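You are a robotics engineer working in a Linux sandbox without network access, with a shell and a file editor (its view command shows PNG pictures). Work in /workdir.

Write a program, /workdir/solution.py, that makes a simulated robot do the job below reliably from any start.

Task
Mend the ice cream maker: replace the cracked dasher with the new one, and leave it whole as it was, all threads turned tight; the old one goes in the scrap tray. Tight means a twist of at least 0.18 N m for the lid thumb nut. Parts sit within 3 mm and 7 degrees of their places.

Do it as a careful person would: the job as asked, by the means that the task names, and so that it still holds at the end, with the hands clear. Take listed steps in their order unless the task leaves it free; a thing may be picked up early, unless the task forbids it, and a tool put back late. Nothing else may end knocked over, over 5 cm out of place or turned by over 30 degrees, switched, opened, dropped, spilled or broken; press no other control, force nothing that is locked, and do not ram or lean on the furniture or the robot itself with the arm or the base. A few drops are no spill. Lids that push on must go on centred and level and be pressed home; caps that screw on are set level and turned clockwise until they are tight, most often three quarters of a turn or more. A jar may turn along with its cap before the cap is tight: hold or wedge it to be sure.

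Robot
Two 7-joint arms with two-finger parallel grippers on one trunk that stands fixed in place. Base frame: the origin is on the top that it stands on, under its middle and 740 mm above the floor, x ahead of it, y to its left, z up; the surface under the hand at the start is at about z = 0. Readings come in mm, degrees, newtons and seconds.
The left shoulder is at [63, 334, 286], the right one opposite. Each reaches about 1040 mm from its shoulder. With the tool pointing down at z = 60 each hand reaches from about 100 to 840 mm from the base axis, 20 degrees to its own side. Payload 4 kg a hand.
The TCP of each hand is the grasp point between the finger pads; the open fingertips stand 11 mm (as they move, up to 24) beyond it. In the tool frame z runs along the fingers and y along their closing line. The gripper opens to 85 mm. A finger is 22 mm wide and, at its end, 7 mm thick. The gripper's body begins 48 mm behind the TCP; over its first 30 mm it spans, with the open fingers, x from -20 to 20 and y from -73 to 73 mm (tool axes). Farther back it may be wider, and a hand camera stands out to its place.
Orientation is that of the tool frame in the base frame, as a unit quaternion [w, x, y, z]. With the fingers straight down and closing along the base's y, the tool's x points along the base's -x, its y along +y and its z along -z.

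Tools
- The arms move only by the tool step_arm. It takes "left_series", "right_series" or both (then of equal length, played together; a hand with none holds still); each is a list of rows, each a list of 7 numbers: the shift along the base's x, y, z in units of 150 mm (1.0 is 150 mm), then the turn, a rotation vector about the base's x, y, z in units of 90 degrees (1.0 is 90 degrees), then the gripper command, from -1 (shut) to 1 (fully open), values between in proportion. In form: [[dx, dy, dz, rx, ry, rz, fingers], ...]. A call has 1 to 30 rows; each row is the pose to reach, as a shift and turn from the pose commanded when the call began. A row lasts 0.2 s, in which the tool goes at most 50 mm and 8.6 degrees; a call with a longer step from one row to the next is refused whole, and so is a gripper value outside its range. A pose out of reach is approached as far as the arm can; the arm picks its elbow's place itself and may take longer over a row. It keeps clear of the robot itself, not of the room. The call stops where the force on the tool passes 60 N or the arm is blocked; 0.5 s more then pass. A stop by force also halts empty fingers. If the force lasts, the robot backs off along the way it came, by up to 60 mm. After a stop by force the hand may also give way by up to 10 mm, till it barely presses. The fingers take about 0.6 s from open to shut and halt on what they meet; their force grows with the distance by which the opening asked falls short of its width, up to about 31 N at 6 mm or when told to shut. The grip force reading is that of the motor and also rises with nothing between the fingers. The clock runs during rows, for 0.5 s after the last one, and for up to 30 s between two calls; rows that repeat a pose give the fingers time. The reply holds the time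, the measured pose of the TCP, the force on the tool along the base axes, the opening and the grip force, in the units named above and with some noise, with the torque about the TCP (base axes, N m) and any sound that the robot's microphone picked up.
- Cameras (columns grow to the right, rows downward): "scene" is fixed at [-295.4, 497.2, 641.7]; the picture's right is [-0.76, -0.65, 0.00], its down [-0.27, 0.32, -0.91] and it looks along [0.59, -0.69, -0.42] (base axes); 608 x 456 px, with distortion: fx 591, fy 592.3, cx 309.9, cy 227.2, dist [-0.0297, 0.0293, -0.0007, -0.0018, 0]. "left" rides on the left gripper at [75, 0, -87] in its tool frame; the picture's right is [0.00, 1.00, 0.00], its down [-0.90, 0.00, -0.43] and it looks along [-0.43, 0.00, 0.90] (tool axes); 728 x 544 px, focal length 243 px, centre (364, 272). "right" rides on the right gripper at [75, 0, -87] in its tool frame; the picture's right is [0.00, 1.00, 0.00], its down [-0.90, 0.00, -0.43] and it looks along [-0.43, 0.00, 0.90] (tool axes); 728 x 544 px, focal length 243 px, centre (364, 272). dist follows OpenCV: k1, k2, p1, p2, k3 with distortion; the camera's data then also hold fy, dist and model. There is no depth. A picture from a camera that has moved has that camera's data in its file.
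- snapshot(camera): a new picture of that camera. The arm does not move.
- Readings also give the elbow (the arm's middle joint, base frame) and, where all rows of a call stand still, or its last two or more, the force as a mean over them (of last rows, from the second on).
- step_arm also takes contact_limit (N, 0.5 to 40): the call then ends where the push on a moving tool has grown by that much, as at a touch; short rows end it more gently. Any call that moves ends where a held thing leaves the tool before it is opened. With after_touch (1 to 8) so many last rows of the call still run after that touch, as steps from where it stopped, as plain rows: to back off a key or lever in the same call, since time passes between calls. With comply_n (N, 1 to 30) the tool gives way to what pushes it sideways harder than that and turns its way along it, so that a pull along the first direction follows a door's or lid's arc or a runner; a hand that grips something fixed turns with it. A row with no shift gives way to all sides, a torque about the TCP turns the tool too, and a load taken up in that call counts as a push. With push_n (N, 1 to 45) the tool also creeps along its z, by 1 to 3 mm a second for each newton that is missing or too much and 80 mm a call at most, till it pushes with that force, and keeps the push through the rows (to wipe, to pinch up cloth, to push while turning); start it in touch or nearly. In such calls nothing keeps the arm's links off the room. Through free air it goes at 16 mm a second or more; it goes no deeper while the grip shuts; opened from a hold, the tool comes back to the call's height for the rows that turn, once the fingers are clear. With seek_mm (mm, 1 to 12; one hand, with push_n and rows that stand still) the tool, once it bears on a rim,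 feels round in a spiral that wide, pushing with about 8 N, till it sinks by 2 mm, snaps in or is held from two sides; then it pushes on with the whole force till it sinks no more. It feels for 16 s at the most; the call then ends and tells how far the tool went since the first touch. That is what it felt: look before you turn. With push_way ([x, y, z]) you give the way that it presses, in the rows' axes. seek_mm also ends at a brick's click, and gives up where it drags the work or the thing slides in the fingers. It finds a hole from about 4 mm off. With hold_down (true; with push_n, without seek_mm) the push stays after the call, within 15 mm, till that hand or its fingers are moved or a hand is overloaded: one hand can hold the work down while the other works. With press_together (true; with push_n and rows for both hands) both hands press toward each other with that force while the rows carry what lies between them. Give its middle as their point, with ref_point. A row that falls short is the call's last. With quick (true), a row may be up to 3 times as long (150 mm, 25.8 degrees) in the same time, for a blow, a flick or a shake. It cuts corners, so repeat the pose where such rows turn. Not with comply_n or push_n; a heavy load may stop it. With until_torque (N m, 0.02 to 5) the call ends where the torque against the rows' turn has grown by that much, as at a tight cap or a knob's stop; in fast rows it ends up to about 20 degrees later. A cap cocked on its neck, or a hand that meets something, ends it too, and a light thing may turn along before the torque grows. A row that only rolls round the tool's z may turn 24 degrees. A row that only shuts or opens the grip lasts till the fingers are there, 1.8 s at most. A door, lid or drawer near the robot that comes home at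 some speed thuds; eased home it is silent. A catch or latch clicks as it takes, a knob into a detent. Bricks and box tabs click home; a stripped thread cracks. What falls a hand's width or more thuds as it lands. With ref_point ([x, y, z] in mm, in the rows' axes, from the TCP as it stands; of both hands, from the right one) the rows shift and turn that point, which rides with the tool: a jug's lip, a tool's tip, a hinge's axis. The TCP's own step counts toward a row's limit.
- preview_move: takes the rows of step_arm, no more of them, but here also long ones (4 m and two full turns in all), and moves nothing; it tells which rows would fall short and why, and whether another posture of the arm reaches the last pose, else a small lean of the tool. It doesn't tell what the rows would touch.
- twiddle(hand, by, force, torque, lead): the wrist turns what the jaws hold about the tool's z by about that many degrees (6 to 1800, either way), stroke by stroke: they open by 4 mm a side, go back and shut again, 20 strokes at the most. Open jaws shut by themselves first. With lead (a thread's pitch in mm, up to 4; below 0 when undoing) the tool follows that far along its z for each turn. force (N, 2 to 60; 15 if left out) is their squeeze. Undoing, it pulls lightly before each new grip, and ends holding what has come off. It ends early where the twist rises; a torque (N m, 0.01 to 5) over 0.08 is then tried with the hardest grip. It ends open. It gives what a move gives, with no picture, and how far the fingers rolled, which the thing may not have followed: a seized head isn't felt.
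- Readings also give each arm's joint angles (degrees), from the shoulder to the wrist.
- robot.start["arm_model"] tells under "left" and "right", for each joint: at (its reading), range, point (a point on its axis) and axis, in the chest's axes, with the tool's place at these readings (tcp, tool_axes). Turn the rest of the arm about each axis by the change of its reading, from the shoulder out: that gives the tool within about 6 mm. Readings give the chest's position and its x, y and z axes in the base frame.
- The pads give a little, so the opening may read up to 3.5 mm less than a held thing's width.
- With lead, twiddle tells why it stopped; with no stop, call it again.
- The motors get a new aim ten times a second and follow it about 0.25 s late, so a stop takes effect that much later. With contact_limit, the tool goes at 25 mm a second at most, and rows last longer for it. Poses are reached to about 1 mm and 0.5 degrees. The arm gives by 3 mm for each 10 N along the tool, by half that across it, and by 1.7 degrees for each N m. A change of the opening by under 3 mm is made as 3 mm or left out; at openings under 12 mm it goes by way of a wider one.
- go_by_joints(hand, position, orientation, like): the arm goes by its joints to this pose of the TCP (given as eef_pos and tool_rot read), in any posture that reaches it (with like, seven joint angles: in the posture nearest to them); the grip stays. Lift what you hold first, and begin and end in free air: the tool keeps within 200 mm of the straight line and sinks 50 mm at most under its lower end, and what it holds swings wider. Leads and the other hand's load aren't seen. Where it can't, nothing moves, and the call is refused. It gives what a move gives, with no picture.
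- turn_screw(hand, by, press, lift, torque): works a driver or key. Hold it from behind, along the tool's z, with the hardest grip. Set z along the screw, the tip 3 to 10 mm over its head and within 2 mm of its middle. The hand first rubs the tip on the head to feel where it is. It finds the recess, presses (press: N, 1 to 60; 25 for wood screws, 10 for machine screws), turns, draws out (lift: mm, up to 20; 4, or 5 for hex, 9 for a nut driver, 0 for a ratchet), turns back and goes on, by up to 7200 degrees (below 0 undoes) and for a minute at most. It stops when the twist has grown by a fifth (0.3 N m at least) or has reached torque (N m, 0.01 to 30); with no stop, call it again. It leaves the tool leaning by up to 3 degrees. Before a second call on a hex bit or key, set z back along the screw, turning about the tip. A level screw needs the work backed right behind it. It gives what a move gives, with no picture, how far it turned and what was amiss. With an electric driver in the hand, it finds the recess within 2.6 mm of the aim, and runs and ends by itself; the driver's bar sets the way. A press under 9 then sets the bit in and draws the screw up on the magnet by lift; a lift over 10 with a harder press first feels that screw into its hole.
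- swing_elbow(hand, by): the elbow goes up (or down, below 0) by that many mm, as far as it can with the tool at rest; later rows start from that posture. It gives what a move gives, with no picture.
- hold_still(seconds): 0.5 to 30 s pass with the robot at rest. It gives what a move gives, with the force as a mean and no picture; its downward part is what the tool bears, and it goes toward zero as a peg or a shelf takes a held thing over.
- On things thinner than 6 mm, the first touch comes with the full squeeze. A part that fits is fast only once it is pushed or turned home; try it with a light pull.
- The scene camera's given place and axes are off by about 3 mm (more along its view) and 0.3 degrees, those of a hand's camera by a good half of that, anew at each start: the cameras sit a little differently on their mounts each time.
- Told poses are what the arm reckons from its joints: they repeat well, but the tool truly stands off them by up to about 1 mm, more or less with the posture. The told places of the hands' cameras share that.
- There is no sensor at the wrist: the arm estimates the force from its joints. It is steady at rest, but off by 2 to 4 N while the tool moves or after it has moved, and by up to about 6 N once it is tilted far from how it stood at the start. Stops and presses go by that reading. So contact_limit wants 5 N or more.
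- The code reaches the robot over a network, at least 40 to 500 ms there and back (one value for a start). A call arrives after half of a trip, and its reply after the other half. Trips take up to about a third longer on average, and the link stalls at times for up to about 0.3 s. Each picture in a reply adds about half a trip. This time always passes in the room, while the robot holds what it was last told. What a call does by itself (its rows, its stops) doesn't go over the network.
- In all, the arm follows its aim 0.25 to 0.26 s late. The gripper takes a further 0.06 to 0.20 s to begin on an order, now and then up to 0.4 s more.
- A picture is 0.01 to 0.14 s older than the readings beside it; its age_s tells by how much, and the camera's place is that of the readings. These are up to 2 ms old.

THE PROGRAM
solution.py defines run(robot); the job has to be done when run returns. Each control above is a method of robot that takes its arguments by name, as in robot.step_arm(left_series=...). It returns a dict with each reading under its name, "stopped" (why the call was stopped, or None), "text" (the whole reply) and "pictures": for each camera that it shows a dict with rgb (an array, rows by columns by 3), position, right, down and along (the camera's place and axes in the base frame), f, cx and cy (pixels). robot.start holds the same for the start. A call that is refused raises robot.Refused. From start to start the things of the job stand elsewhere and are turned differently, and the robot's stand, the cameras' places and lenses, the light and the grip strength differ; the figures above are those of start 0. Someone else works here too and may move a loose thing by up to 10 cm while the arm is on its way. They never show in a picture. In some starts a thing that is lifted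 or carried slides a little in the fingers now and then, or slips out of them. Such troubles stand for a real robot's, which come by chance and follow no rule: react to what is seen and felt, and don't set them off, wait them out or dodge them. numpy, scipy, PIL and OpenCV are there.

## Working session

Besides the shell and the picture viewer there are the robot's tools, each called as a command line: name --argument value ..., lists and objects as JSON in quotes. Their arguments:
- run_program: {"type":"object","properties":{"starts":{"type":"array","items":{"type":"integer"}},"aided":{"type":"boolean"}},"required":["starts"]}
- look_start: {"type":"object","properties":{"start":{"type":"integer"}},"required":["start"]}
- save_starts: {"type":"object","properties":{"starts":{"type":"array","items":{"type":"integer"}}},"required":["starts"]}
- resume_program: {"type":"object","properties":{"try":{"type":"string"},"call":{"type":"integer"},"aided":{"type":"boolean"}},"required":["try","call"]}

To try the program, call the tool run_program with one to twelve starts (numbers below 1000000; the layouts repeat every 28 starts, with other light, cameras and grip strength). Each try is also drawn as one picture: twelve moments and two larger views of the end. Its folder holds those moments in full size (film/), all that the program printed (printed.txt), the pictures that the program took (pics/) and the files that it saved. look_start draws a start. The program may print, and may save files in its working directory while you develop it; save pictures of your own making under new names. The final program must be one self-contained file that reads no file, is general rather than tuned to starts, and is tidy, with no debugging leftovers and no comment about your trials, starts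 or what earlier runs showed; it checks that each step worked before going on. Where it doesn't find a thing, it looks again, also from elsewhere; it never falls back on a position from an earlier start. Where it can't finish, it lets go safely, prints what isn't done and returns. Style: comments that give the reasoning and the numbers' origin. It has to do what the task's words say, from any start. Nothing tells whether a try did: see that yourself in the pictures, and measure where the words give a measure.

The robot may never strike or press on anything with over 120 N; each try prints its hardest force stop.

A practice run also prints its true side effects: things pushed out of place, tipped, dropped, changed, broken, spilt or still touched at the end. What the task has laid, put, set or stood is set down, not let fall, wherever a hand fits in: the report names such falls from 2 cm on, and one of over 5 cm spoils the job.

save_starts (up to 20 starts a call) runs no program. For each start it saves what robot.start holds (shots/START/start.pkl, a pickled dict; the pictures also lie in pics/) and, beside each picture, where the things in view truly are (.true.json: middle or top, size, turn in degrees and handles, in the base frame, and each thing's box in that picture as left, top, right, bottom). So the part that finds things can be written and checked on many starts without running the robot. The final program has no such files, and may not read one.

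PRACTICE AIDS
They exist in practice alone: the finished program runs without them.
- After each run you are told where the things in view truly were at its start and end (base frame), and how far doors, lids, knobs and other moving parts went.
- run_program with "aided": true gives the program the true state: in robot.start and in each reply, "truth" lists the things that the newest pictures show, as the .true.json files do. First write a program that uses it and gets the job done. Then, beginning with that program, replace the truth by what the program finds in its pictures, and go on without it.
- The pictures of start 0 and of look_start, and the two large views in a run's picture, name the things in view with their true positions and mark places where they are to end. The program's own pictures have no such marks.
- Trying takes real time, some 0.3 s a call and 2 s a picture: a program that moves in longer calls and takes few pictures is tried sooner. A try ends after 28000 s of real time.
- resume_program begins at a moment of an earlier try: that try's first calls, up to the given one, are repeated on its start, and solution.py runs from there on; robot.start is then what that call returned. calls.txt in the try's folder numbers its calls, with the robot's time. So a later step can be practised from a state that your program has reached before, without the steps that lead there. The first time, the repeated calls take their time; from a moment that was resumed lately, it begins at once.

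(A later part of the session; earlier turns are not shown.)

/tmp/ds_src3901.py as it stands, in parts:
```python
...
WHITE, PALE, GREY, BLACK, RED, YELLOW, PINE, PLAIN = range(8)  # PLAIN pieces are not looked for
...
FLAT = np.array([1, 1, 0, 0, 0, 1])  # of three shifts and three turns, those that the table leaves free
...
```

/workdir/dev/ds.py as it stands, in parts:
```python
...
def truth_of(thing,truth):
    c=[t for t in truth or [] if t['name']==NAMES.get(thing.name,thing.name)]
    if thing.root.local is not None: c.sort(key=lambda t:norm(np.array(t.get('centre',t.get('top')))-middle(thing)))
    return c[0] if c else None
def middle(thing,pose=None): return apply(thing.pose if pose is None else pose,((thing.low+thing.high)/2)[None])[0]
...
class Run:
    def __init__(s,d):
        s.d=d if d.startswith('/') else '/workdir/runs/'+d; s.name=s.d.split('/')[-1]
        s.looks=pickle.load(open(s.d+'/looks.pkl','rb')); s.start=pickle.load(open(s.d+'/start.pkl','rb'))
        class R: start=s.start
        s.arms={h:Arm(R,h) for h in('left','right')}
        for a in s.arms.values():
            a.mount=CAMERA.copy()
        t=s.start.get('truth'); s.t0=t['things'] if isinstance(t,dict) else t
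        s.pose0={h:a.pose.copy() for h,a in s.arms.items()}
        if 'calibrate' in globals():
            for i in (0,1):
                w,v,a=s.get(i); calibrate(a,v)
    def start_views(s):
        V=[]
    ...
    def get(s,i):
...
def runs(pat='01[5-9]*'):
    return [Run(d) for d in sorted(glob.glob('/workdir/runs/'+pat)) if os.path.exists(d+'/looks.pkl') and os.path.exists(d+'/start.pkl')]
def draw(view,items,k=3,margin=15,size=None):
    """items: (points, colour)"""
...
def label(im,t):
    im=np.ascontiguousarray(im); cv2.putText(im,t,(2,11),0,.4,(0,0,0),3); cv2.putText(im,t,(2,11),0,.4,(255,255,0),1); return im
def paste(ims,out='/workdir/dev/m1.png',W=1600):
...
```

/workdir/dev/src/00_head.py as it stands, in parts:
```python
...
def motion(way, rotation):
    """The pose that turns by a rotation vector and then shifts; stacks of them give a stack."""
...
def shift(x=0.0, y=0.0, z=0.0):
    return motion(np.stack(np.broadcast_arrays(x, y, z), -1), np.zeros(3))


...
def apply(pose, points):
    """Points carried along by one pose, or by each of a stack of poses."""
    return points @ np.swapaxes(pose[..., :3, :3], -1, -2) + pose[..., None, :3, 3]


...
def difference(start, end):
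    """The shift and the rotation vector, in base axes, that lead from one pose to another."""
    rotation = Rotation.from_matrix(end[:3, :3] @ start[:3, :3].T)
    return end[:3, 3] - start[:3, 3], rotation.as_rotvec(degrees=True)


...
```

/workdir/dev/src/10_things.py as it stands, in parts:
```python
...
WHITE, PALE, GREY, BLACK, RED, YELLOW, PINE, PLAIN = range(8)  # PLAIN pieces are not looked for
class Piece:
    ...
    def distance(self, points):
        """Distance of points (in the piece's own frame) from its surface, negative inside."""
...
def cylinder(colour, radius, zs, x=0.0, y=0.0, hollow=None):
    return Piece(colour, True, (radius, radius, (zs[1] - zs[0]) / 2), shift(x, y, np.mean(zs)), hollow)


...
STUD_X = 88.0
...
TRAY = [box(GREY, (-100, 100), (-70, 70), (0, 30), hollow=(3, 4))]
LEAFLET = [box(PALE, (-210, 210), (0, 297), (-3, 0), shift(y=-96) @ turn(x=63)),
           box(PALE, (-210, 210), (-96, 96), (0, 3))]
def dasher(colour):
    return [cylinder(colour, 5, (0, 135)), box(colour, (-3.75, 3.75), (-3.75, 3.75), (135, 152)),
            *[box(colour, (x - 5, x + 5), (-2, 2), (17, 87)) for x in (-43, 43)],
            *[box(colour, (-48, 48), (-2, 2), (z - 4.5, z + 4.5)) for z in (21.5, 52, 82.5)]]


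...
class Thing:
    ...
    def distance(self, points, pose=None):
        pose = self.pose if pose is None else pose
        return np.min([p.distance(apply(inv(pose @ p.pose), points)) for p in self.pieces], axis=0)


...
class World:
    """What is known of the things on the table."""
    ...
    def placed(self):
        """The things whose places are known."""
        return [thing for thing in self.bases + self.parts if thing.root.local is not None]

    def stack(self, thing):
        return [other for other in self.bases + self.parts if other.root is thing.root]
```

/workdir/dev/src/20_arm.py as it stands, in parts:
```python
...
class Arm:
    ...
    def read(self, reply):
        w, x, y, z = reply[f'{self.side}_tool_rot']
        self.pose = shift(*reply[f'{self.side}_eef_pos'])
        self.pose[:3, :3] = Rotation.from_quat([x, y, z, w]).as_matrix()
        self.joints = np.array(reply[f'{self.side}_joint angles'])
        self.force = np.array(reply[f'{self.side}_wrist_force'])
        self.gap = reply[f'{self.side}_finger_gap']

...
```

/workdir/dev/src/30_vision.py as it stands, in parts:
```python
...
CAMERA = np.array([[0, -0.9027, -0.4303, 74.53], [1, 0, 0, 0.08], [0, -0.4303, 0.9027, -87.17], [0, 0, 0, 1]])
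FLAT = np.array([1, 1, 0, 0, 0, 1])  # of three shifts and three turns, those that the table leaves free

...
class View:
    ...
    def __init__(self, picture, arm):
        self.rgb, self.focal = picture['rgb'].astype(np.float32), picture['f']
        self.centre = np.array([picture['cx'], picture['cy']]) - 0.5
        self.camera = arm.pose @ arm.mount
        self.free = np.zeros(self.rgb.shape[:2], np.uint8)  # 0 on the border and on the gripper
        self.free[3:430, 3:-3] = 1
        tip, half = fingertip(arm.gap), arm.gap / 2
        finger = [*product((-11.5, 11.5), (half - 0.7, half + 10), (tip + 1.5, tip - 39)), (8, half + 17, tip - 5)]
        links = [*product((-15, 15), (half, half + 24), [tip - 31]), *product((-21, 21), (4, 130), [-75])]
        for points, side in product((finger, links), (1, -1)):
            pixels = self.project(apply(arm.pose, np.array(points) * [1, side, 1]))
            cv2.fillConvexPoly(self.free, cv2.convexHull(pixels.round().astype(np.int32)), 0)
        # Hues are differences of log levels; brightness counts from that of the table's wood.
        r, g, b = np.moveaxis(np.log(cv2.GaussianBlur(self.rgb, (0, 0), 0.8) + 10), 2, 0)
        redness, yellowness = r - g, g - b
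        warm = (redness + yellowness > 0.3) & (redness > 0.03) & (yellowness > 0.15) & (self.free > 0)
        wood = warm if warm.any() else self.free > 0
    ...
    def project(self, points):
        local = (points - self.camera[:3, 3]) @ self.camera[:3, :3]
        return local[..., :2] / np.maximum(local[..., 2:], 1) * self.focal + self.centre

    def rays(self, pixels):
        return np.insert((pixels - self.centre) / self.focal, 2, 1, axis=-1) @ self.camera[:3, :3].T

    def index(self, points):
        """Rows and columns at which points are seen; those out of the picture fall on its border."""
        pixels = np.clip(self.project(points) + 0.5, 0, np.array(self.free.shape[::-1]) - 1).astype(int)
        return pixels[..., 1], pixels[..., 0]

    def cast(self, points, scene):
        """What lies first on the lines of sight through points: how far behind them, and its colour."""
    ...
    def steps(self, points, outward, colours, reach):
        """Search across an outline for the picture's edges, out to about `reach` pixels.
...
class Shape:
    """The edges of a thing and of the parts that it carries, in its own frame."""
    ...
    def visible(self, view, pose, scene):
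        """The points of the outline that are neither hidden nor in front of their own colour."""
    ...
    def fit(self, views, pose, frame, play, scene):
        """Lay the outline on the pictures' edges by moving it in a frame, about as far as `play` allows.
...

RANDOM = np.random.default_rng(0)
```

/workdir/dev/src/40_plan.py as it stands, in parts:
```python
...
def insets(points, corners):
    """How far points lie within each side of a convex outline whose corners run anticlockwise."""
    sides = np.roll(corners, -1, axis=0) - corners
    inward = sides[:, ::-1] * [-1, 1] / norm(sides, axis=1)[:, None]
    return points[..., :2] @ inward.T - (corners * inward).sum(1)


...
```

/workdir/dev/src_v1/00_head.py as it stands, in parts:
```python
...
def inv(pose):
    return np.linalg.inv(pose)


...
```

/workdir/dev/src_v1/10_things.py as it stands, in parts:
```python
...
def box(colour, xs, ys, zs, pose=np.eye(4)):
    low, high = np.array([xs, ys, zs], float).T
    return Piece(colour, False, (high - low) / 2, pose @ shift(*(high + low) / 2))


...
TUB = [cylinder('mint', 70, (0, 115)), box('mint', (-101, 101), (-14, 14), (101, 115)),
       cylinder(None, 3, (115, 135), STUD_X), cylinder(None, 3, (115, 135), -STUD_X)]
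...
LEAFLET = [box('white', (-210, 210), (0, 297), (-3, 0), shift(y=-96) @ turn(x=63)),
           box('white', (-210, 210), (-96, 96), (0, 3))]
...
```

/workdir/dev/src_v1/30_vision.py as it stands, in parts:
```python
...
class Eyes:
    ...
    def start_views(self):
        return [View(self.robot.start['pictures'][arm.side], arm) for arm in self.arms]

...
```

```bash
cd /workdir/dev; cat cal.py cal2.py; python3 - <<'E'
import pickle
L=pickle.load(open('/workdir/runs/019_start4/looks.pkl','rb'))
for t in L[1]['truth']: print(t)
print(L[1]['picture'])
E
```

```text
import numpy as np, cv2, json, glob, pickle
from scipy.spatial.transform import Rotation as Rot
from scipy.ndimage import map_coordinates, gaussian_filter1d
from scipy.optimize import least_squares
np.set_printoptions(suppress=True,precision=2,linewidth=200)
ps=[];Rs=[]
for s in range(28):
    d=pickle.load(open(f'shots/{s}/start.pkl','rb'))
    for h in('left','right'):
        q=d[h+'_tool_rot']; R=Rot.from_quat([*q[1:],q[0]]).as_matrix(); c=d['pictures'][h]
        ps.append(R.T@(c['position']-d[h+'_eef_pos'])); Rs.append(R.T@np.stack([c['right'],c['down'],c['along']],1))
CP=np.mean(ps,0); CR=Rot.from_matrix(np.mean(Rs,0)).as_matrix()
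def proj(P,m):
    R=Rot.from_rotvec(m[3:],degrees=True).as_matrix()@CR; c=(P-CP-m[:3])@R
    return c[:,:2]/c[:,2:]*242.7+[363.5,271.5]
segs=[]
for s in(1,-1):
    segs+=[([8,s*42.5,11],[-8,s*42.5,11]),([-11,s*42.5,8],[-11,s*42.5,-23]),([-17,s*7,-48],[-17,s*16,-48]),([-17,s*6,-48],[-17,s*1,-49.5]),([17.5,s*33,-37],[17.5,s*19,-54])]
def edges(g,m,segs,r):
    out=[]
    for k,(a,b) in enumerate(segs):
        P=np.linspace(a,b,10); u=proj(P,m); t=u[-1]-u[0]; n=np.array([t[1],-t[0]])/np.hypot(*t)
        if n@(np.array([364,300])-u.mean(0))<0: n=-n
        s=np.arange(-r,r+.01,.25); X=u[:,None]+s[None,:,None]*n
        pr=map_coordinates(g,[X[...,1],X[...,0]],order=1); d=gaussian_filter1d(pr,3,order=1,axis=1)
        j=d[:,1:-1].argmax(1)+1; i=np.arange(10); den=d[i,j-1]-2*d[i,j]+d[i,j+1]
        o=s[j]+.125*(d[i,j-1]-d[i,j+1])/np.minimum(den,-1e-6)
        out.append((P,u+o[:,None]*n,np.tile(n,(10,1))))
    return [np.concatenate(x) for x in zip(*out)]
def calib(rgb,segs,rot=0.1):
    g=rgb[...,0].astype(np.float32); m=np.zeros(6)
    for r in(16,8,5):
        P,U,N=edges(g,m,segs,r)
        f=lambda m:np.r_[((proj(P,m)-U)*N).sum(1)/.5,m[3:]/rot,m[:3]/5]
        m=least_squares(f,m,loss='soft_l1').x
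    return m,np.median(((U-proj(P,m))*N).sum(1).reshape(-1,10),1),np.median(((U-proj(P,m*0))*N).sum(1).reshape(-1,10),1)
if __name__=='__main__':
    print(CP,np.std(ps,0),CR.round(4).tolist())
    ims=[cv2.imread(f)[...,::-1] for f in sorted(glob.glob('shots/*/pics/000_left.png')+glob.glob('shots/*/pics/000_right.png'))]
    mean=np.median(ims,0).astype(np.uint8); big=cv2.resize(mean,None,fx=3,fy=3)
    for a,b in segs:
        u=((proj(np.array([a,b],float),np.zeros(6))+.5)*3).astype(int); cv2.line(big,tuple(u[0]),tuple(u[1]),(255,0,0),1)
    cv2.imwrite('dev/m1.png',big[850:,300:1900,::-1])
import sys; sys.path.insert(0,'dev')
from cal import *
import cal
print(np.array(ps)[:12,0], np.array(ps)[0::2].mean(0),np.array(ps)[1::2].mean(0))
print(Rot.from_matrix(np.mean(Rs[0::2],0)@CR.T).as_rotvec(degrees=True))
def bp(u,v,ax,val):
    u=(u+300)/3-.5; v=(v+850)/3-.5
    d=CR@[(u-363.5)/242.7,(v-271.5)/242.7,1]; return CP+d*(val-CP[ax])/d[ax]
print(bp(885,450,2,-48),bp(950,450,2,-48),bp(1150,410,0,19.5),bp(1105,520,0,19.5))
a,b,c,d=bp(890,450,2,-48),bp(945,450,2,-48),bp(1150,410,0,19.5),bp(1105,520,0,19.5)
half=[([8,42.5,11],[-8,42.5,11]),([-11,42.5,8],[-11,42.5,-23]),(a,b),(c,d)]
segs=[(np.array(p)*[1,s,1],np.array(q)*[1,s,1]) for s in(1,-1) for p,q in half]
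for h in ('left','right'):
    o=[calib(cv2.imread(f'shots/{s}/pics/000_{h}.png')[...,::-1],segs) for s in range(28)]
    M=np.array([x[0] for x in o]); print(h,'mean',M.mean(0),'std',M.std(0),'max',abs(M).max(0)); print(' res',np.median([x[1] for x in o],0),np.std([x[1] for x in o],0))
def sfm(files):
    sift=cv2.SIFT_create(3000,contrastThreshold=0.008); V=[]
    for f in files:
        im=cv2.imread(f); j=json.load(open(f[:-3]+'json')); mask=np.zeros(im.shape[:2],np.uint8); mask[:300]=255; mask[:370,:230]=255;mask[:370,500:]=255;mask[:410,300:430]=255
        R=Rot.from_matrix(np.stack([j['right'],j['down'],j['along']],1)).as_matrix(); p=np.array(j['position'])
        X,Y=np.meshgrid(np.arange(50,650.),np.arange(-550,200.)); c=(np.dstack([X,Y,0*X])-p)@R; u=(c[...,:2]/np.maximum(c[...,2:],1)*242.7+[363.5,271.5]).astype(np.float32)
        o=cv2.remap(im,u,None,cv2.INTER_CUBIC); mk=cv2.erode(cv2.remap(mask,u,None,cv2.INTER_NEAREST)&(((o[...,2].astype(int)-o[...,0])>30)*255).astype(np.uint8),np.ones((15,15)))
        k,dsc=sift.detectAndCompute(o,mk); P=np.array([[x.pt[0]+50,x.pt[1]-550,0] for x in k]); V.append((p,R,P,dsc))
    A=[]
    for i in range(len(V)):
        for j in range(i):
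            for m in cv2.BFMatcher(crossCheck=True).match(V[i][3],V[j][3]):
                a,b=V[i][2][m.queryIdx],V[j][2][m.trainIdx]
                if np.linalg.norm(a-b)<14: A.append((i,j,*((a-V[i][0])@V[i][1]),*((b-V[j][0])@V[j][1])))
    A=np.array(A); Ps=np.array([v[0] for v in V]); Rc=np.array([v[1] for v in V])
    def hit(i,d,m):
        T=Rc[i]@CR.T; p=Ps[i]+T@m[:3]; d=np.einsum('nij,nj->ni',T@Rot.from_rotvec(m[3:6],degrees=True).as_matrix()@CR,d*[1,1,1+m[7]/100])
        return (p+d*((m[6]-p[:,2])/d[:,2])[:,None])[:,:2]
    f=lambda m:(hit(A[:,0].astype(int),A[:,2:5],m)-hit(A[:,1].astype(int),A[:,5:],m)).ravel()
    r=least_squares(f,np.zeros(8),loss='cauchy',f_scale=.7); print('sfm',len(A),r.x,np.median(abs(r.fun)))
F=[f'runs/003_start0/pics/{i:03d}_right.png' for i in (6,10,17,19,21,24,27,29,34,36,42,44)]
for f in F[2:8]: print(calib(cv2.imread(f)[...,::-1],segs)[0])
sfm(F)
{'name': 'ice cream tub', 'centre': [232.0, -245.0, 68.0], 'size': [204.0, 140.0, 135.0], 'yaw': -90.0, 'tilt': 0, 'foot_top_z': [0.0, 135.0]}
{'name': 'new dasher', 'centre': [362.0, -325.0, 82.0], 'size': [96.0, 10.0, 152.0], 'yaw': -87.0, 'tilt': 0, 'foot_top_z': [6.0, 158.0]}
{'name': 'ice cream lid', 'centre': [232.0, -245.0, 134.0], 'size': [204.0, 140.0, 38.0], 'yaw': -90.0, 'tilt': 0, 'foot_top_z': [115.0, 153.0]}
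{'name': 'ice cream crank', 'centre': [231.0, -268.0, 176.0], 'size': [77.0, 32.0, 46.0], 'yaw': -90.0, 'tilt': 1, 'foot_top_z': [153.0, 199.0]}
{'name': 'lid thumb nut', 'centre': [232.0, -157.0, 132.0], 'size': [28.0, 28.0, 21.0], 'yaw': -90.0, 'tilt': 0, 'foot_top_z': [121.0, 142.0]}
{'name': 'lid thumb nut', 'centre': [231.0, -333.0, 132.0], 'size': [28.0, 28.0, 21.0], 'yaw': -90.0, 'tilt': 0, 'foot_top_z': [121.0, 142.0]}
{'name': 'cracked dasher', 'centre': [232.0, -245.0, 94.0], 'size': [96.0, 10.0, 152.0], 'yaw': -90.0, 'tilt': 0, 'foot_top_z': [18.0, 170.0]}
{'name': 'scrap', 'top': [253.0, 105.0, 4.0], 'size': [194.0, 134.0], 'yaw': -94.0}
{'name': 'dasher holder', 'centre': [362.0, -325.0, 11.0], 'size': [110.0, 70.0, 21.0], 'yaw': -87.0, 'tilt': 0, 'foot_top_z': [0.0, 21.0]}
{'name': 'scrap tray', 'centre': [253.0, 105.0, 15.0], 'size': [200.0, 140.0, 30.0], 'yaw': -94.0, 'tilt': 0, 'foot_top_z': [0.0, 30.0]}
{'name': 'ice cream leaflet', 'centre': [599.0, -292.0, 133.0], 'size': [420.0, 193.0, 265.0], 'yaw': -92.0, 'tilt': 0, 'foot_top_z': [0.0, 265.0]}
{'position': array([ 414.1, -200.4,  476.6]), 'right': array([-3.3e-03, -1.0e+00,  4.0e-04]), 'down': array([-0.9013,  0.003 ,  0.4332]), 'along': array([-0.4332,  0.001 , -0.9013]), 'f': 242.7, 'cx': 364.0, 'cy': 272.0, 'age_s': 0.037}
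```

```bash
cd /workdir/dev; python3 - <<'E'
import re
s=open('src/30_vision.py').read()
s=s.replace('''

RANDOM = np.random.default_rng(0)''','''

def mount_offset(arm, view):
    """How far the camera sits off its nominal place, by four straight edges of each open finger."""
    edges = np.array([[(8, 42.5, 11), (-8, 42.5, 11)], [(-11, 42.5, 8), (-11, 42.5, -23)],
                      [(9.1, 8.6, -48), (9.1, 13.5, -48)], [(19.5, 27.7, -51.2), (19.5, 21.3, -58.8)]])
    points = np.vstack([np.linspace(*edge * [1, side, 1], 8) for edge in edges for side in (1, -1)])
    slope = np.hypot(*np.gradient(cv2.GaussianBlur(view.rgb[..., 0], (0, 0), 1)))
    offset = np.zeros(3)
    for spacing, count in ((0.6, 10), (0.1, 7)):
        tries = offset + spacing * np.array(list(product(range(-count, count + 1), repeat=3)))
        pixels = view.project(apply(view.camera @ inv(CAMERA), points - tries[:, None])).astype(np.float32)
        offset = tries[cv2.remap(slope / (slope + 20), pixels, None, cv2.INTER_CUBIC).sum(1).argmax()]
    return offset
''')
s=s.replace("FLAT = np","RANDOM = np.random.default_rng(0)\nFLAT = np")
open('src/30_vision.py','w').write(s)
s=open('ds.py').read()
s=s.replace('''        if 'calibrate' in globals():
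            for i in (0,1):
                w,v,a=s.get(i); calibrate(a,v)
''','''        f=s.d+'/mount.pkl'
        if not os.path.exists(f):
            O={h:[mount_offset(a,v)] for (h,a),v in zip(s.arms.items(),s.start_views())}
            for i,l in enumerate(s.looks):
                if l['arms'][l['camera']][1]>84:
                    w,v,a=s.get(i); O[a.side].append(mount_offset(a,v))
            pickle.dump(O,open(f,'wb'))
        s.offsets=pickle.load(open(f,'rb'))
        for h,a in s.arms.items(): a.mount=shift(*np.median(s.offsets[h],0))@CAMERA
''')
open('ds.py','w').write(s)
E
cat > t1.py <<'E'
exec(open('/workdir/dev/ds.py').read())
R=runs()
for r in R:
    print(r.name,*[(h[0],len(o),np.median(o,0),np.abs(o-np.median(o,0)).max(0)) for h,o in r.offsets.items()])
G={}
for r in R:
    for i,l in enumerate(r.looks):
        g=l['arms'][l['camera']][1]
        G.setdefault(min((10,28,32,36,85),key=lambda x:abs(x-g-.5)),[]).append((r,i))
ims=[]
for g,L in sorted(G.items()):
    r,i=L[len(L)//2]; w,v,a=r.get(i); im=(255*(v.rgb/255)**.6).astype(np.uint8)
    im=cv2.resize(im,None,fx=2,fy=2); m=cv2.resize(v.free,None,fx=2,fy=2,interpolation=0)
    im[cv2.morphologyEx(m,cv2.MORPH_GRADIENT,np.ones((2,2)))>0]=(255,0,0)
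    ims.append(label(im[520:,600:1400],str(a.gap)))
paste(ims,W=1620)
E
python3 t1.py | sed 's/array//g'
```

```text
015_start28 ('l', 2, ([-0.75, -0.3 , -0.15]), ([0.05, 0.  , 0.05])) ('r', 7, ([-0.5, -1.2, -1.6]), ([0.2, 0.1, 0.1]))
016_start31 ('l', 3, ([-1.2,  0.1,  0.9]), ([0.1, 0. , 0.1])) ('r', 6, ([-0.4 ,  0.85,  1.1 ]), ([0.1 , 0.05, 0.1 ]))
016_start35 ('l', 6, ([-1.8,  0.9,  2.3]), ([0.3, 0. , 0.2])) ('r', 2, ([0.05, 1.25, 0.9 ]), ([0.05, 0.05, 0.  ]))
017_start1 ('l', 7, ([ 0.4, -0.4, -0.5]), ([0.2, 0. , 0.1])) ('r', 7, ([-1.1, -1.2, -0.9]), ([0.2, 0.1, 0.1]))
017_start10 ('l', 3, ([ 1.8,  0.6, -1.9]), ([0.1, 0.1, 0. ])) ('r', 11, ([ 0.3, -0.1, -0.5]), ([0.4, 0.1, 0.2]))
017_start11 ('l', 2, ([-0.4 , -0.65,  0.9 ]), ([0.  , 0.05, 0.  ])) ('r', 7, ([-0.8, -0.5,  1.2]), ([0.2, 0.1, 0.1]))
017_start22 ('l', 5, ([-1. ,  0.6,  0.5]), ([0.4, 0. , 0.2])) ('r', 4, ([-0.05, -0.65,  2.3 ]), ([0.05, 0.05, 0.1 ]))
017_start4 ('l', 6, ([-1. , -0.6,  0.6]), ([0.1, 0.1, 0. ])) ('r', 3, ([0.3, 0.3, 2.2]), ([0.1, 0. , 0. ]))
017_start7 ('l', 12, ([-0.4,  0.4,  0.4]), ([0.3, 0. , 0.2])) ('r', 2, ([0.25, 1.  , 1.3 ]), ([0.05, 0.  , 0.  ]))
019_start11 ('l', 2, ([-0.4 , -0.65,  0.9 ]), ([0.  , 0.05, 0.  ])) ('r', 9, ([-0.8, -0.5,  1.2]), ([0.2, 0.1, 0.1]))
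019_start12 ('l', 3, ([ 1.6, -0.9, -3. ]), ([0.1, 0.1, 0. ])) ('r', 8, ([ 2. ,  0.2, -0.4]), ([0.3, 0. , 0.1]))
019_start13 ('l', 6, ([-0.1 , -1.3 , -0.65]), ([0.3 , 0.1 , 0.15])) ('r', 10, ([1.4, 0.9, 0.8]), ([0.2, 0.1, 0.1]))
019_start14 ('l', 2, ([ 0.4 , -1.35,  2.4 ]), ([0.  , 0.05, 0.  ])) ('r', 12, ([ 0.6 , -2.15,  0.  ]), ([0.4 , 0.05, 0.2 ]))
019_start15 ('l', 6, ([ 0.8,  0.9, -0.4]), ([0.3, 0.1, 0.1])) ('r', 8, ([ 0.9,  0.6, -1.6]), ([0.1, 0. , 0.1]))
019_start2 ('l', 2, ([ 1.8 , -2.35,  1.75]), ([0.  , 0.05, 0.05])) ('r', 5, ([-1.2,  0.3,  2.4]), ([0.1, 0.1, 0.1]))
019_start3 ('l', 3, ([ 1.1, -0.3,  2.7]), ([0. , 0.1, 0. ])) ('r', 7, ([ 3.4,  1.2, -0.1]), ([0.1, 0. , 0. ]))
019_start4 ('l', 9, ([-1. , -0.6,  0.6]), ([0.3, 0.1, 0.2])) ('r', 5, ([0.4, 0.3, 2.2]), ([0.1, 0. , 0. ]))
019_start5 ('l', 2, ([-0.25, -1.45,  3.45]), ([0.05, 0.05, 0.05])) ('r', 12, ([-1.1, -0.1, -0.9]), ([0.2, 0.1, 0.1]))
019_start6 ('l', 8, ([-2.  , -0.45, -0.3 ]), ([0.4 , 0.05, 0.3 ])) ('r', 6, ([-1. ,  2. ,  0.6]), ([0.3, 0.1, 0.2]))
019_start8 ('l', 2, ([ 3. ,  0.4, -1.1]), ([0., 0., 0.])) ('r', 12, ([-0.3,  1.3,  1.9]), ([0.4, 0.1, 0.2]))
019_start9 ('l', 2, ([ 0.25,  1.2 , -1.3 ]), ([0.05, 0.  , 0.  ])) ('r', 12, ([-0.3,  0.2,  1.6]), ([0.5, 0. , 0.3]))
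```

View /workdir/dev/m1.png

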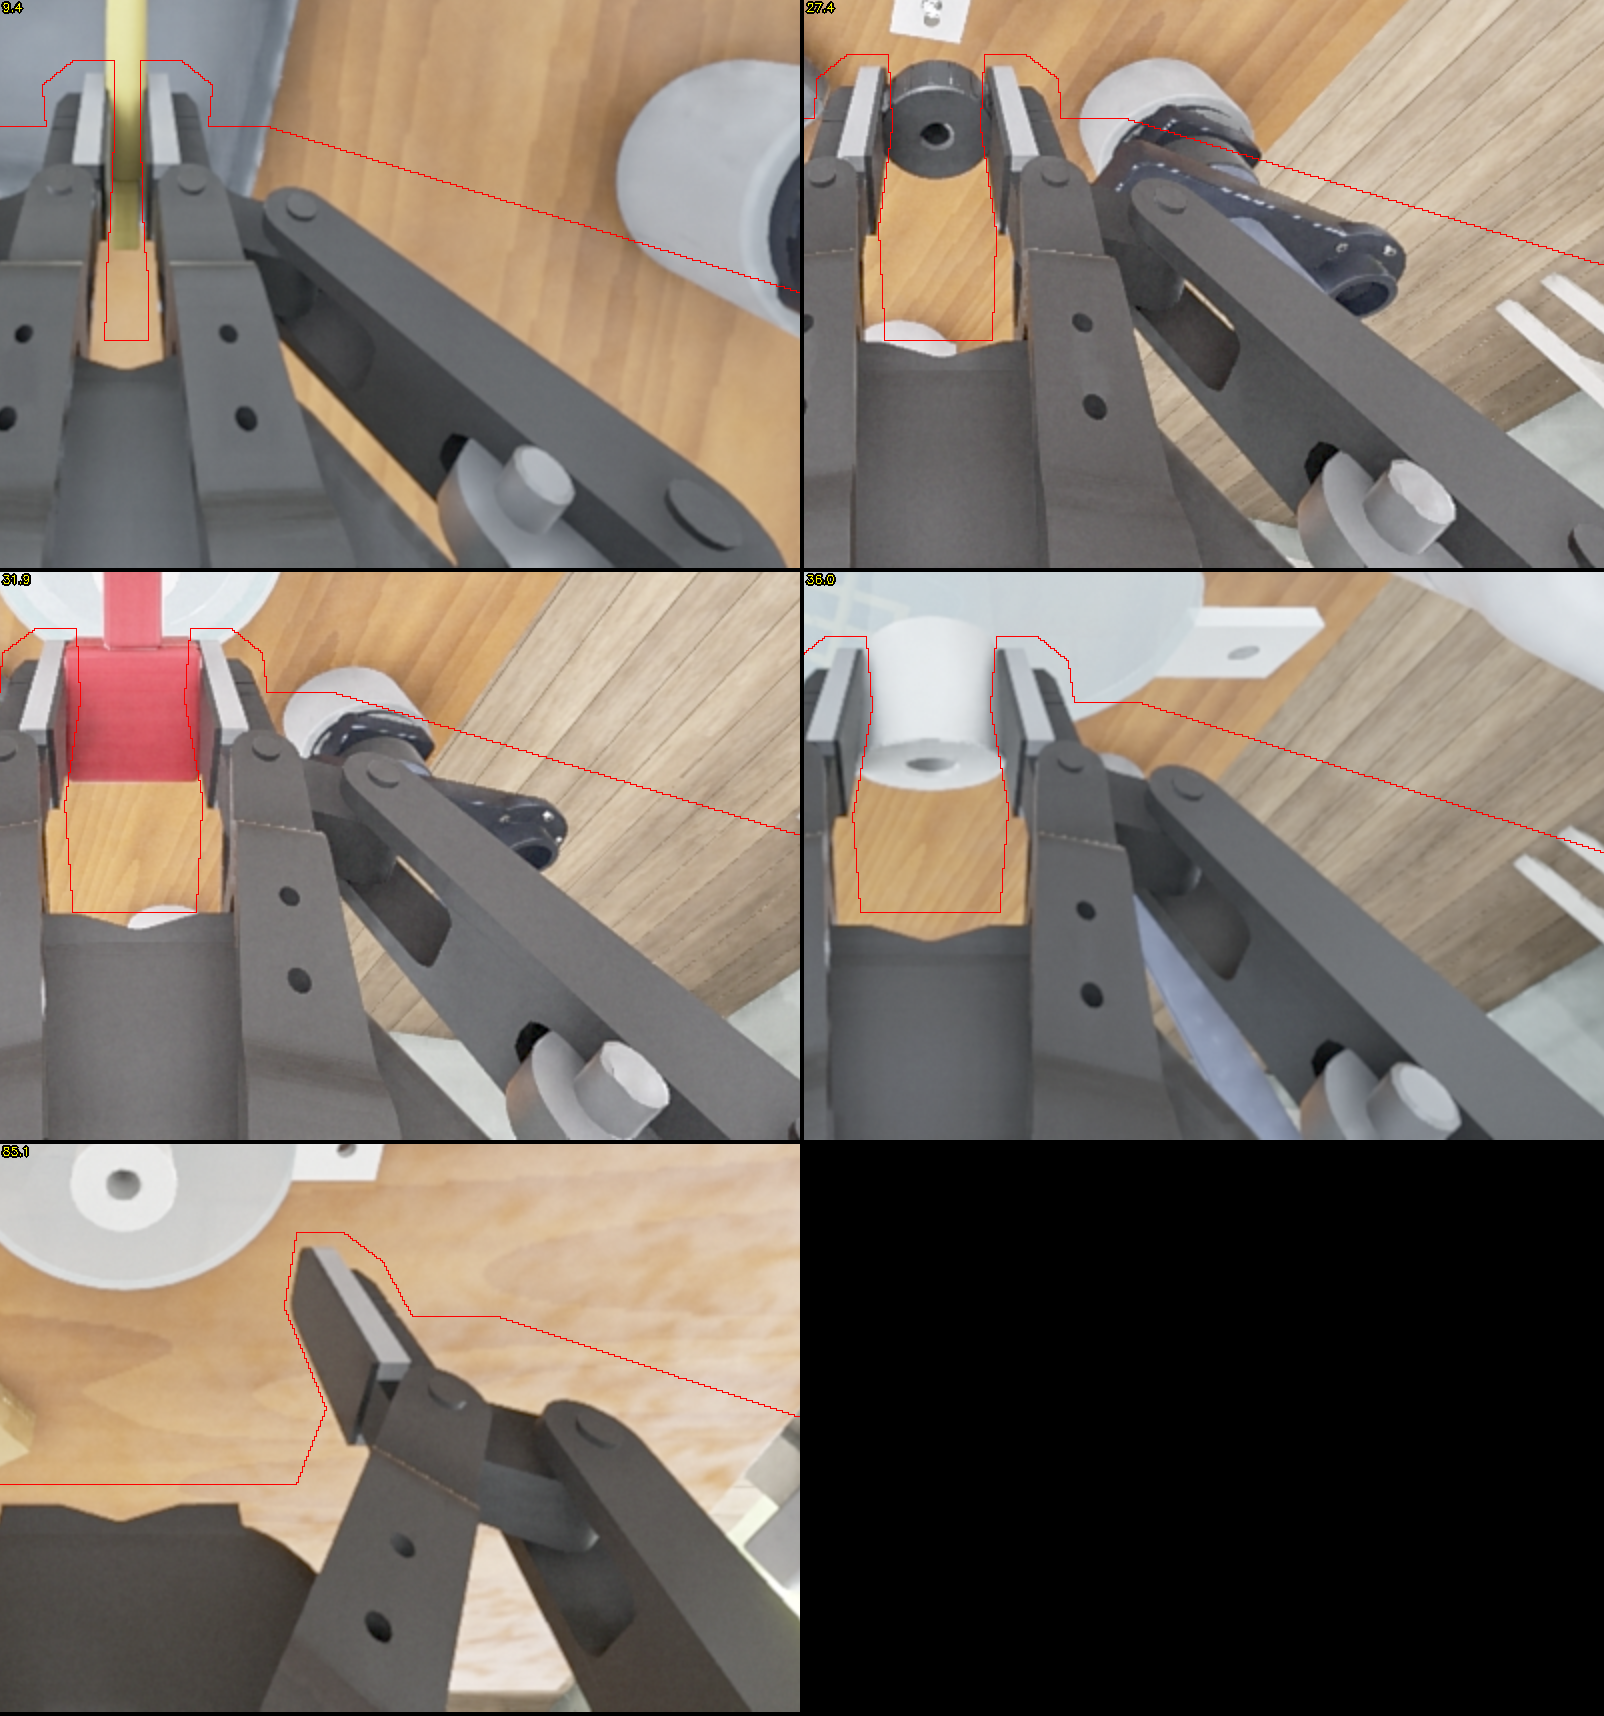

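```bash
cd /workdir/dev; sed -i 's/links = \[\*product((-15, 15), (half, half + 24), \[tip - 31\]), \*product((-21, 21), (4, 130), \[-75\])\]/links = [*product((-15, 15), (half, half + 27), [tip - 36]), *product((-21, 21), (4, 90), [-75])]/' src/30_vision.py
cat > dims.py <<'E'
exec(open('/workdir/dev/ds.py').read())
R=runs()
P=dict(tR=70,tE=101,tW=14,tZ=99,tH=115, lR=70,lT=6,lE=102,lW=15,lT2=6,lH=18,lZ=38, nR=14,nZ=9,nH=21,nr=8,
 cA=16,cH=24,cL=61,cW=7,cZ=16,cT=24,kR=8.5,kH=46,kX=52,
 dR=5,d0=0,d1=135,dS=3.75,d2=152,dX=48,dx=38,dT=2,a0=17,a1=26,b0=47.5,b1=56.5,c0=78,c1=87, hX=55,hY=35,hZ=21,yX=100,yY=70,yZ=30)
def model(name,p):
    globals().update(p)
    if name=='tub': return [cylinder(PALE,tR,(0,tH),hollow=(19,18)),box(PALE,(65,tE),(-tW,tW),(tZ,tH)),box(PALE,(-tE,-65),(-tW,tW),(tZ,tH)),*TUB[3:]]
    if name=='lid': return [cylinder(PALE,lR,(0,lT)),box(PALE,(-lE,lE),(-lW,lW),(0,lT2)),cylinder(PALE,lH,(6,lZ))]
    if 'nut' in name: return [cylinder(BLACK,nR,(nZ,nH)),cylinder(BLACK,nr,(0,nZ))]
    if name=='crank': return [box(RED,(-cA,cA),(-cA,cA),(0,cH)),box(RED,(0,cL),(-cW,cW),(cZ,cT)),cylinder(WHITE,kR,(cT,kH),kX)]
    if name=='dasher holder': return [box(PINE,(-hX,hX),(-hY,hY),(0,hZ))]
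    if name=='scrap tray': return [box(GREY,(-yX,yX),(-yY,yY),(0,yZ),hollow=(3,4))]
    if name=='leaflet': return LEAFLET
    c=WHITE if 'new' in name else YELLOW
    return [cylinder(c,dR,(d0,d1)),box(c,(-dS,dS),(-dS,dS),(d1,d2)),box(c,(dx,dX),(-dT,dT),(a0,c1)),box(c,(-dX,-dx),(-dT,dT),(a0,c1)),*[box(c,(-dX,dX),(-dT,dT),z) for z in((a0,a1),(b0,b1),(c0,c1))]]
def support(p,n):
    l=n@p.pose[:3,:3]
    return n@p.pose[:3,3]+(np.hypot(l[:,0],l[:,1])*p.half[0]+abs(l[:,2])*p.half[2] if p.is_round else abs(l)@p.half)
K=list(P); P0=dict(P)
for it in range(3):
  A=np.eye(len(K)+1)*2.; B=np.zeros(len(K)+1); M={}
  for r in R[it%2::2]:
    for i in range(len(r.looks)):
        w,v,a=r.get(i)
        if v.glare>.2: continue
        for t in w.bases+w.parts:
            if t.name not in M: M[t.name]=(model(t.name,P),[model(t.name,{**P,k:P[k]+.1}) for k in K])
            t.pieces=M[t.name][0]
        for t in w.placed():
            if t.root is not t or t is w.leaflet or norm(v.camera[:3,3]-middle(t))>(330 if t is not w.tray else 600): continue
            tt=truth_of(t,r.looks[i]['truth'])
            if not tt or norm(tt.get('centre',tt.get('top'))[:2]-middle(t)[:2])>3: continue
            mem=[(m,inv(t.pose)@m.pose) for m in w.stack(t) if not(m in(w.old,w.new) and m.on in (w.tub,w.tray))]
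            S=Shape(mem); scene=[(o,o.pose) for o in w.placed() if o not in dict(mem)]
            play=np.array([1,.3,.3,.3,1.5,1.]) if t.on else np.array([2,2,.3,.1,.1,2.])
            frame=a.pose@shift(z=10) if t.on else t.pose
            pose,met,seen=S.fit([v],t.pose,frame,play,scene)
            if met<.6*seen or met<12: continue
            pts,out,col=S.visible(v,pose,scene); across,off,clear=v.steps(pts,out,col,3)
            scale=((v.project(pts+out*.1)-v.project(pts))*across).sum(1)*10
            pcs=[(m,k,pose@pl) for m,pl in mem for k in range(len(m.pieces))]
            own=np.argmin([abs(m.pieces[k].distance(apply(inv(T@m.pieces[k].pose),pts)))+abs(support(m.pieces[k],out@T[:3,:3])-((pts-T[:3,3])*out).sum(1)) for m,k,T in pcs],0)
            J=np.zeros((len(pts),len(K)+1)); J[:,-1]=np.sign(scale)
            for j,(m,k,T) in enumerate(pcs):
                n=out[own==j]@T[:3,:3]; h=support(m.pieces[k],n)
                J[own==j,:-1]=np.stack([(support(q[k],n)-h)*10 for q in M[m.name][1]],1)*scale[own==j,None]
            e=np.eye(6)*play/100; Jp=100*((v.project(apply(frame@motion(e[:,:3],e[:,3:])@inv(frame),pts))-v.project(pts))*across).sum(2).T
            D=inv(frame)@pose@inv(t.pose)@frame; mv=np.r_[difference(np.eye(4),D)]/play
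            W=clear/(1+(off/1.2)**2); H=inv(np.eye(6)+(Jp.T*W)@Jp); C=(J.T*W)@Jp
            A+=(J.T*W)@J-C@H@C.T; B+=(J.T*W)@off-C@H@((Jp.T*W)@off-mv)
  d=np.linalg.solve(A,B); sd=np.sqrt(np.diag(inv(A)))
  for k,x in zip(K,d): P[k]+=x
  print('bias px %.2f'%d[-1],' '.join('%s=%.2f(%.2f)'%(k,P[k],s) if it==2 else '%s=%.1f'%(k,P[k]) for k,s in zip(K,sd)),flush=True)
E
time python3 dims.py
```

```text
bias px 0.08 tR=70.2 tE=101.2 tW=13.9 tZ=97.2 tH=114.6 lR=70.0 lT=5.1 lE=102.2 lW=14.4 lT2=5.3 lH=18.1 lZ=37.8 nR=14.0 nZ=8.7 nH=20.0 nr=8.8 cA=15.7 cH=21.4 cL=60.5 cW=6.6 cZ=15.8 cT=22.8 kR=8.5 kH=43.2 kX=52.0 dR=5.1 d0=2.2 d1=134.6 dS=3.6 d2=151.6 dX=47.9 dx=38.1 dT=1.9 a0=16.9 a1=25.2 b0=47.4 b1=55.9 c0=79.0 c1=87.5 hX=54.7 hY=34.8 hZ=21.1 yX=98.9 yY=69.4 yZ=30.1
bias px 0.14 tR=70.3 tE=101.4 tW=13.8 tZ=96.5 tH=114.5 lR=70.1 lT=4.9 lE=102.3 lW=14.1 lT2=5.1 lH=18.1 lZ=37.8 nR=14.0 nZ=8.7 nH=19.9 nr=9.1 cA=15.6 cH=20.9 cL=60.5 cW=6.4 cZ=15.4 cT=22.6 kR=8.5 kH=43.0 kX=52.0 dR=5.0 d0=2.4 d1=134.6 dS=3.4 d2=151.5 dX=47.8 dx=38.3 dT=1.8 a0=16.6 a1=25.0 b0=47.4 b1=55.9 c0=79.3 c1=87.8 hX=54.5 hY=34.5 hZ=21.2 yX=98.0 yY=69.0 yZ=30.8
bias px 0.06 tR=70.42(0.04) tE=101.52(0.05) tW=13.80(0.03) tZ=96.11(0.10) tH=114.41(0.09) lR=70.14(0.03) lT=4.86(0.07) lE=102.32(0.05) lW=14.13(0.03) lT2=5.17(0.08) lH=18.31(0.59) lZ=37.74(0.40) nR=14.05(0.03) nZ=8.64(0.10) nH=19.69(0.08) nr=9.32(0.09) cA=15.66(0.03) cH=20.68(0.07) cL=60.51(0.08) cW=6.39(0.03) cZ=15.34(0.11) cT=22.42(0.11) kR=8.58(0.03) kH=42.75(0.10) kX=52.05(0.05) dR=5.11(0.03) d0=2.23(0.22) d1=134.77(0.40) dS=3.40(0.03) d2=151.52(0.11) dX=47.79(0.04) dx=38.24(0.05) dT=1.91(0.03) a0=16.55(0.16) a1=24.88(0.16) b0=47.44(0.14) b1=55.85(0.13) c0=79.35(0.12) c1=87.83(0.12) hX=54.65(0.07) hY=34.71(0.06) hZ=21.16(0.20) yX=97.63(0.10) yY=68.89(0.06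) yZ=30.71(0.14)
real	1m2.747s
user	1m4.952s
sys	0m0.396s
```

```bash
cd /workdir/dev; cat > t1.py <<'E'
exec(open('/workdir/dev/ds.py').read())
def wire(v,pieces,pose,size=380):
    pts=np.vstack([apply(pose@p.pose,p.edges()[p.edges()[:,9]==0,:3]) for p in pieces])
    return draw(v,[(pts,(0,255,0))],size=size,margin=8)
C=[box(RED,(-16,16),(-16,16),(0,21)),box(RED,(16,61),(-6.5,6.5),(15,21)),cylinder(WHITE,8.5,(21,46),52)]
ims=[]
for n in('019_start4','019_start5','019_start6','019_start9'):
    r=Run(n); c=[]
    for i in range(len(r.looks)):
        w,v,a=r.get(i); d=v.camera[:3,3]-middle(w.crank)
        if v.free[v.index(apply(w.crank.pose,w.crank.corners))].all() and norm(d)<260: c.append((d[2]/norm(d),i,norm(d)))
    for el,i,d in sorted(c)[:3]:
        w,v,a=r.get(i); t=truth_of(w.crank,r.looks[i]['truth']); w.crank.pieces=C
        pose=Shape([(w.crank,np.eye(4))]).fit([v],w.crank.pose,w.crank.pose,FLAT*2.,[])[0]
        ims.append(label(wire(v,C,pose),f'{n} {i} d{d:.0f} {t["tilt"]} {t["foot_top_z"]}'))
paste(ims,W=1560)
E
python3 t1.py
```

```text
(no output)
```

View /workdir/dev/m1.png

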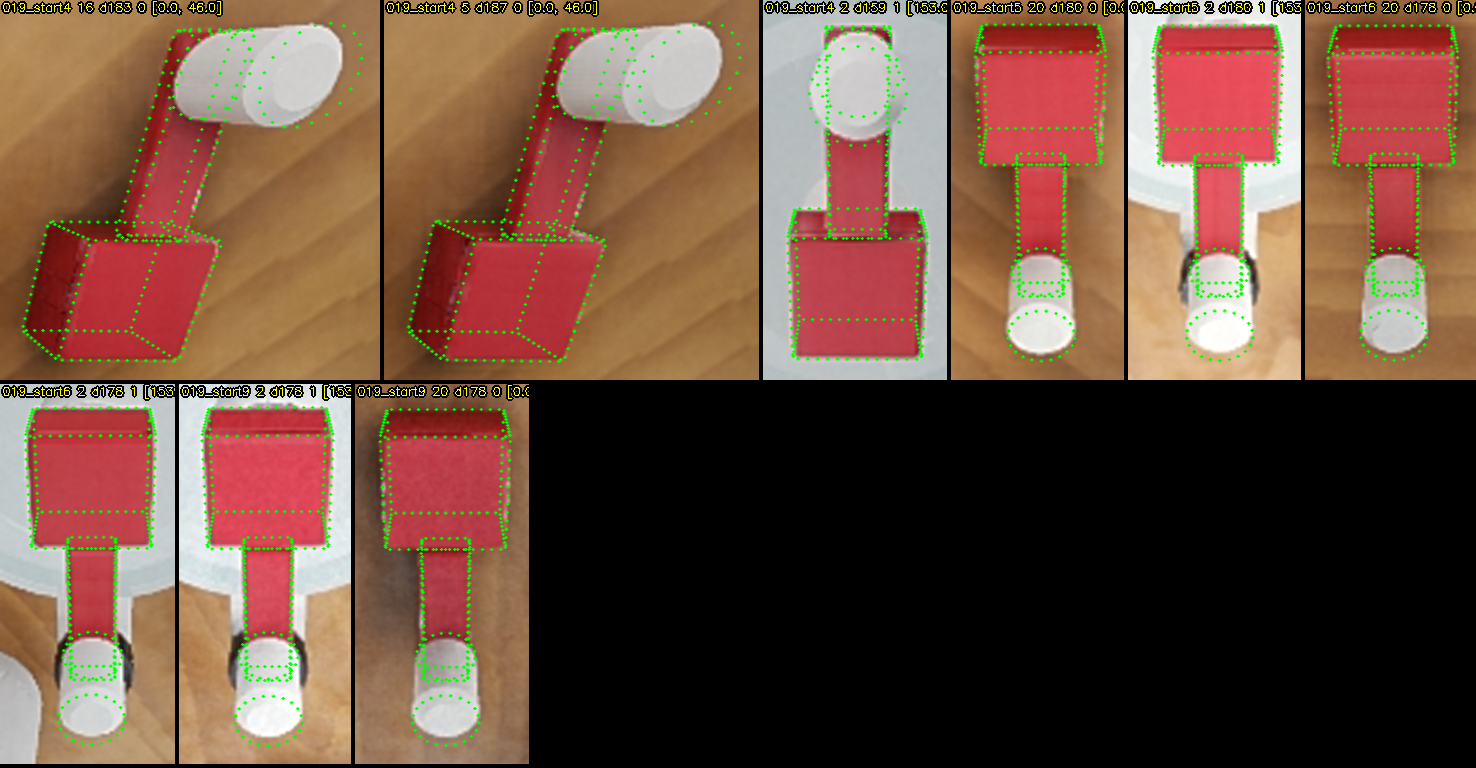

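```bash
cd /workdir/dev; python3 - <<'E'
s=open('src/10_things.py').read()
a=s.index('TUB = ['); b=s.index('LEAFLET = [')
s=s[:a]+'''TUB = [cylinder(PALE, 70.2, (0, 114.6), hollow=(19, 18)),
       box(PALE, (65, 101.5), (-13.8, 13.8), (96, 114.6)), box(PALE, (-101.5, -65), (-13.8, 13.8), (96, 114.6)),
       cylinder(PLAIN, 3, (115, 135), STUD_X), cylinder(PLAIN, 3, (115, 135), -STUD_X)]
LID = [cylinder(PALE, 70, (0, 5)), box(PALE, (-102.2, 102.2), (-14.1, 14.1), (0, 5)), cylinder(PALE, 18, (5, 38))]
NUT = [cylinder(BLACK, 14, (8.7, 20)), cylinder(BLACK, 9, (0, 8.7))]
CRANK = [box(RED, (-15.7, 15.7), (-15.7, 15.7), (0, 20.7)), box(RED, (0, 60.5), (-6.5, 6.5), (14, 21)),
         cylinder(WHITE, 8.5, (21, 43), 52)]
HOLDER = [box(PINE, (-54.7, 54.7), (-34.7, 34.7), (0, 21))]
TRAY = [box(GREY, (-99, 99), (-69, 69), (0, 30), hollow=(3, 4))]
'''+s[b:]
a=s.index('    return [cylinder(colour, 5'); b=s.index('PINCH =')
s=s[:a]+'''    return [cylinder(colour, 5, (2, 135)), box(colour, (-3.5, 3.5), (-3.5, 3.5), (135, 151.5)),
            *[box(colour, (x - 4.8, x + 4.8), (-1.9, 1.9), (16.3, 87.7)) for x in (-43, 43)],
            *[box(colour, (-47.8, 47.8), (-1.9, 1.9), (z - 4.2, z + 4.2)) for z in (20.5, 52, 83.5)]]


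'''+s[b:]
open('src/10_things.py','w').write(s)
E
cat > cols.py <<'E'
exec(open('/workdir/dev/ds.py').read())
R=runs(); rng=np.random.default_rng(0); D=[]
for ri,r in enumerate(R):
    for i in range(len(r.looks)):
        w,v,a=r.get(i); scene=[(t,t.pose) for t in w.placed()]
        if len(scene)<10: continue
        if any((lambda tt: tt is not None and norm(tt.get('centre',tt.get('top'))[:2]-middle(t)[:2])>4)(truth_of(t,r.looks[i]['truth'])) for t in w.parts if t not in w.nuts): continue
        U=[rng.uniform([0,0],[728,430],(300,2))]+[v.project(apply(p,rng.uniform(t.low,t.high,(250,3)))) for t,p in scene]
        U=np.vstack(U).round(); U=U[(U>3).all(1)&(U<[724,430]).all(1)]; U=U[v.free[U[:,1].astype(int),U[:,0].astype(int)]>0]
        eye=v.camera[:3,3]; L=[]
        for d in((0,0),(2,2),(-2,2),(2,-2),(-2,-2)):
            res=[v.cast(eye+v.rays(U+d),[s]) for s in scene]; B=np.array([x[0] for x in res]); k=B.argmin(0)
            L.append(np.where(np.isinf(B.min(0)),-1,k*10+np.array([x[1] for x in res])[k,np.arange(len(U))]))
        L=np.array(L); ok=(L==L[0]).all(0); ry=v.rays(U); g=eye-ry*eye[2]/np.minimum(ry[:,2:],-1e-3)
        lab=np.where((L[0]<0)&((insets(g,r.looks[-1]['table']).min(1)<30)|(g[:,0]<200)),-2,L[0]); iy,ix=U[:,1].astype(int),U[:,0].astype(int)
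        lab=np.where((lab==85)&(w.old.on is w.tub),86,lab); lab=np.where((lab==90)&(w.new.on is w.tub),91,lab)
        D.append(np.c_[0*lab+ri,0*lab+i,0*lab+v.glare,lab,np.array(v.features)[:,iy,ix].T,v.colours[:,iy,ix].T,v.rgb[iy,ix]][ok])
D=np.vstack(D); np.save('/tmp/cols.npy',D)
w=World(); N=[t.name for t in w.bases+w.parts]
for tag,E in(('normal',D[D[:,2]<.15]),('glare',D[D[:,2]>=.15])):
  print(tag,sorted({R[int(x)].name for x in E[:,0]}) if tag=='glare' else '')
  for l in np.unique(E[:,3]).astype(int):
    X=E[E[:,3]==l]
    if len(X)>30: print('%-10s%d %6d'%((N[l//10] if l>=0 else ['off','table'][l])[:9],l%10,len(X)),*[n+str(np.percentile(X[:,4+k],[3,50,97])) for k,n in enumerate('rylw')],(X[:,8:15].mean(0)*100).astype(int))
E
time python3 cols.py
```

```text
Traceback (most recent call last):
  File "/workdir/dev/cols.py", line 15, in <module>
    lab=np.where((L[0]<0)&((insets(g,r.looks[-1]['table']).min(1)<30)|(g[:,0]<200)),-2,L[0]); iy,ix=U[:,1].astype(int),U[:,0].astype(int)
                            ~~~~~~^^^^^^^^^^^^^^^^^^^^^^^^
  File "/tmp/ds_src4201.py", line 629, in insets
    inward = sides[:, ::-1] * [-1, 1] / norm(sides, axis=1)[:, None]
             ~~~~~~~~~~~~~~~^~~~~~~~~
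ValueError: operands could not be broadcast together with shapes (14,3) (2,) 

real	0m0.631s
user	0m0.720s
sys	0m0.106s
```

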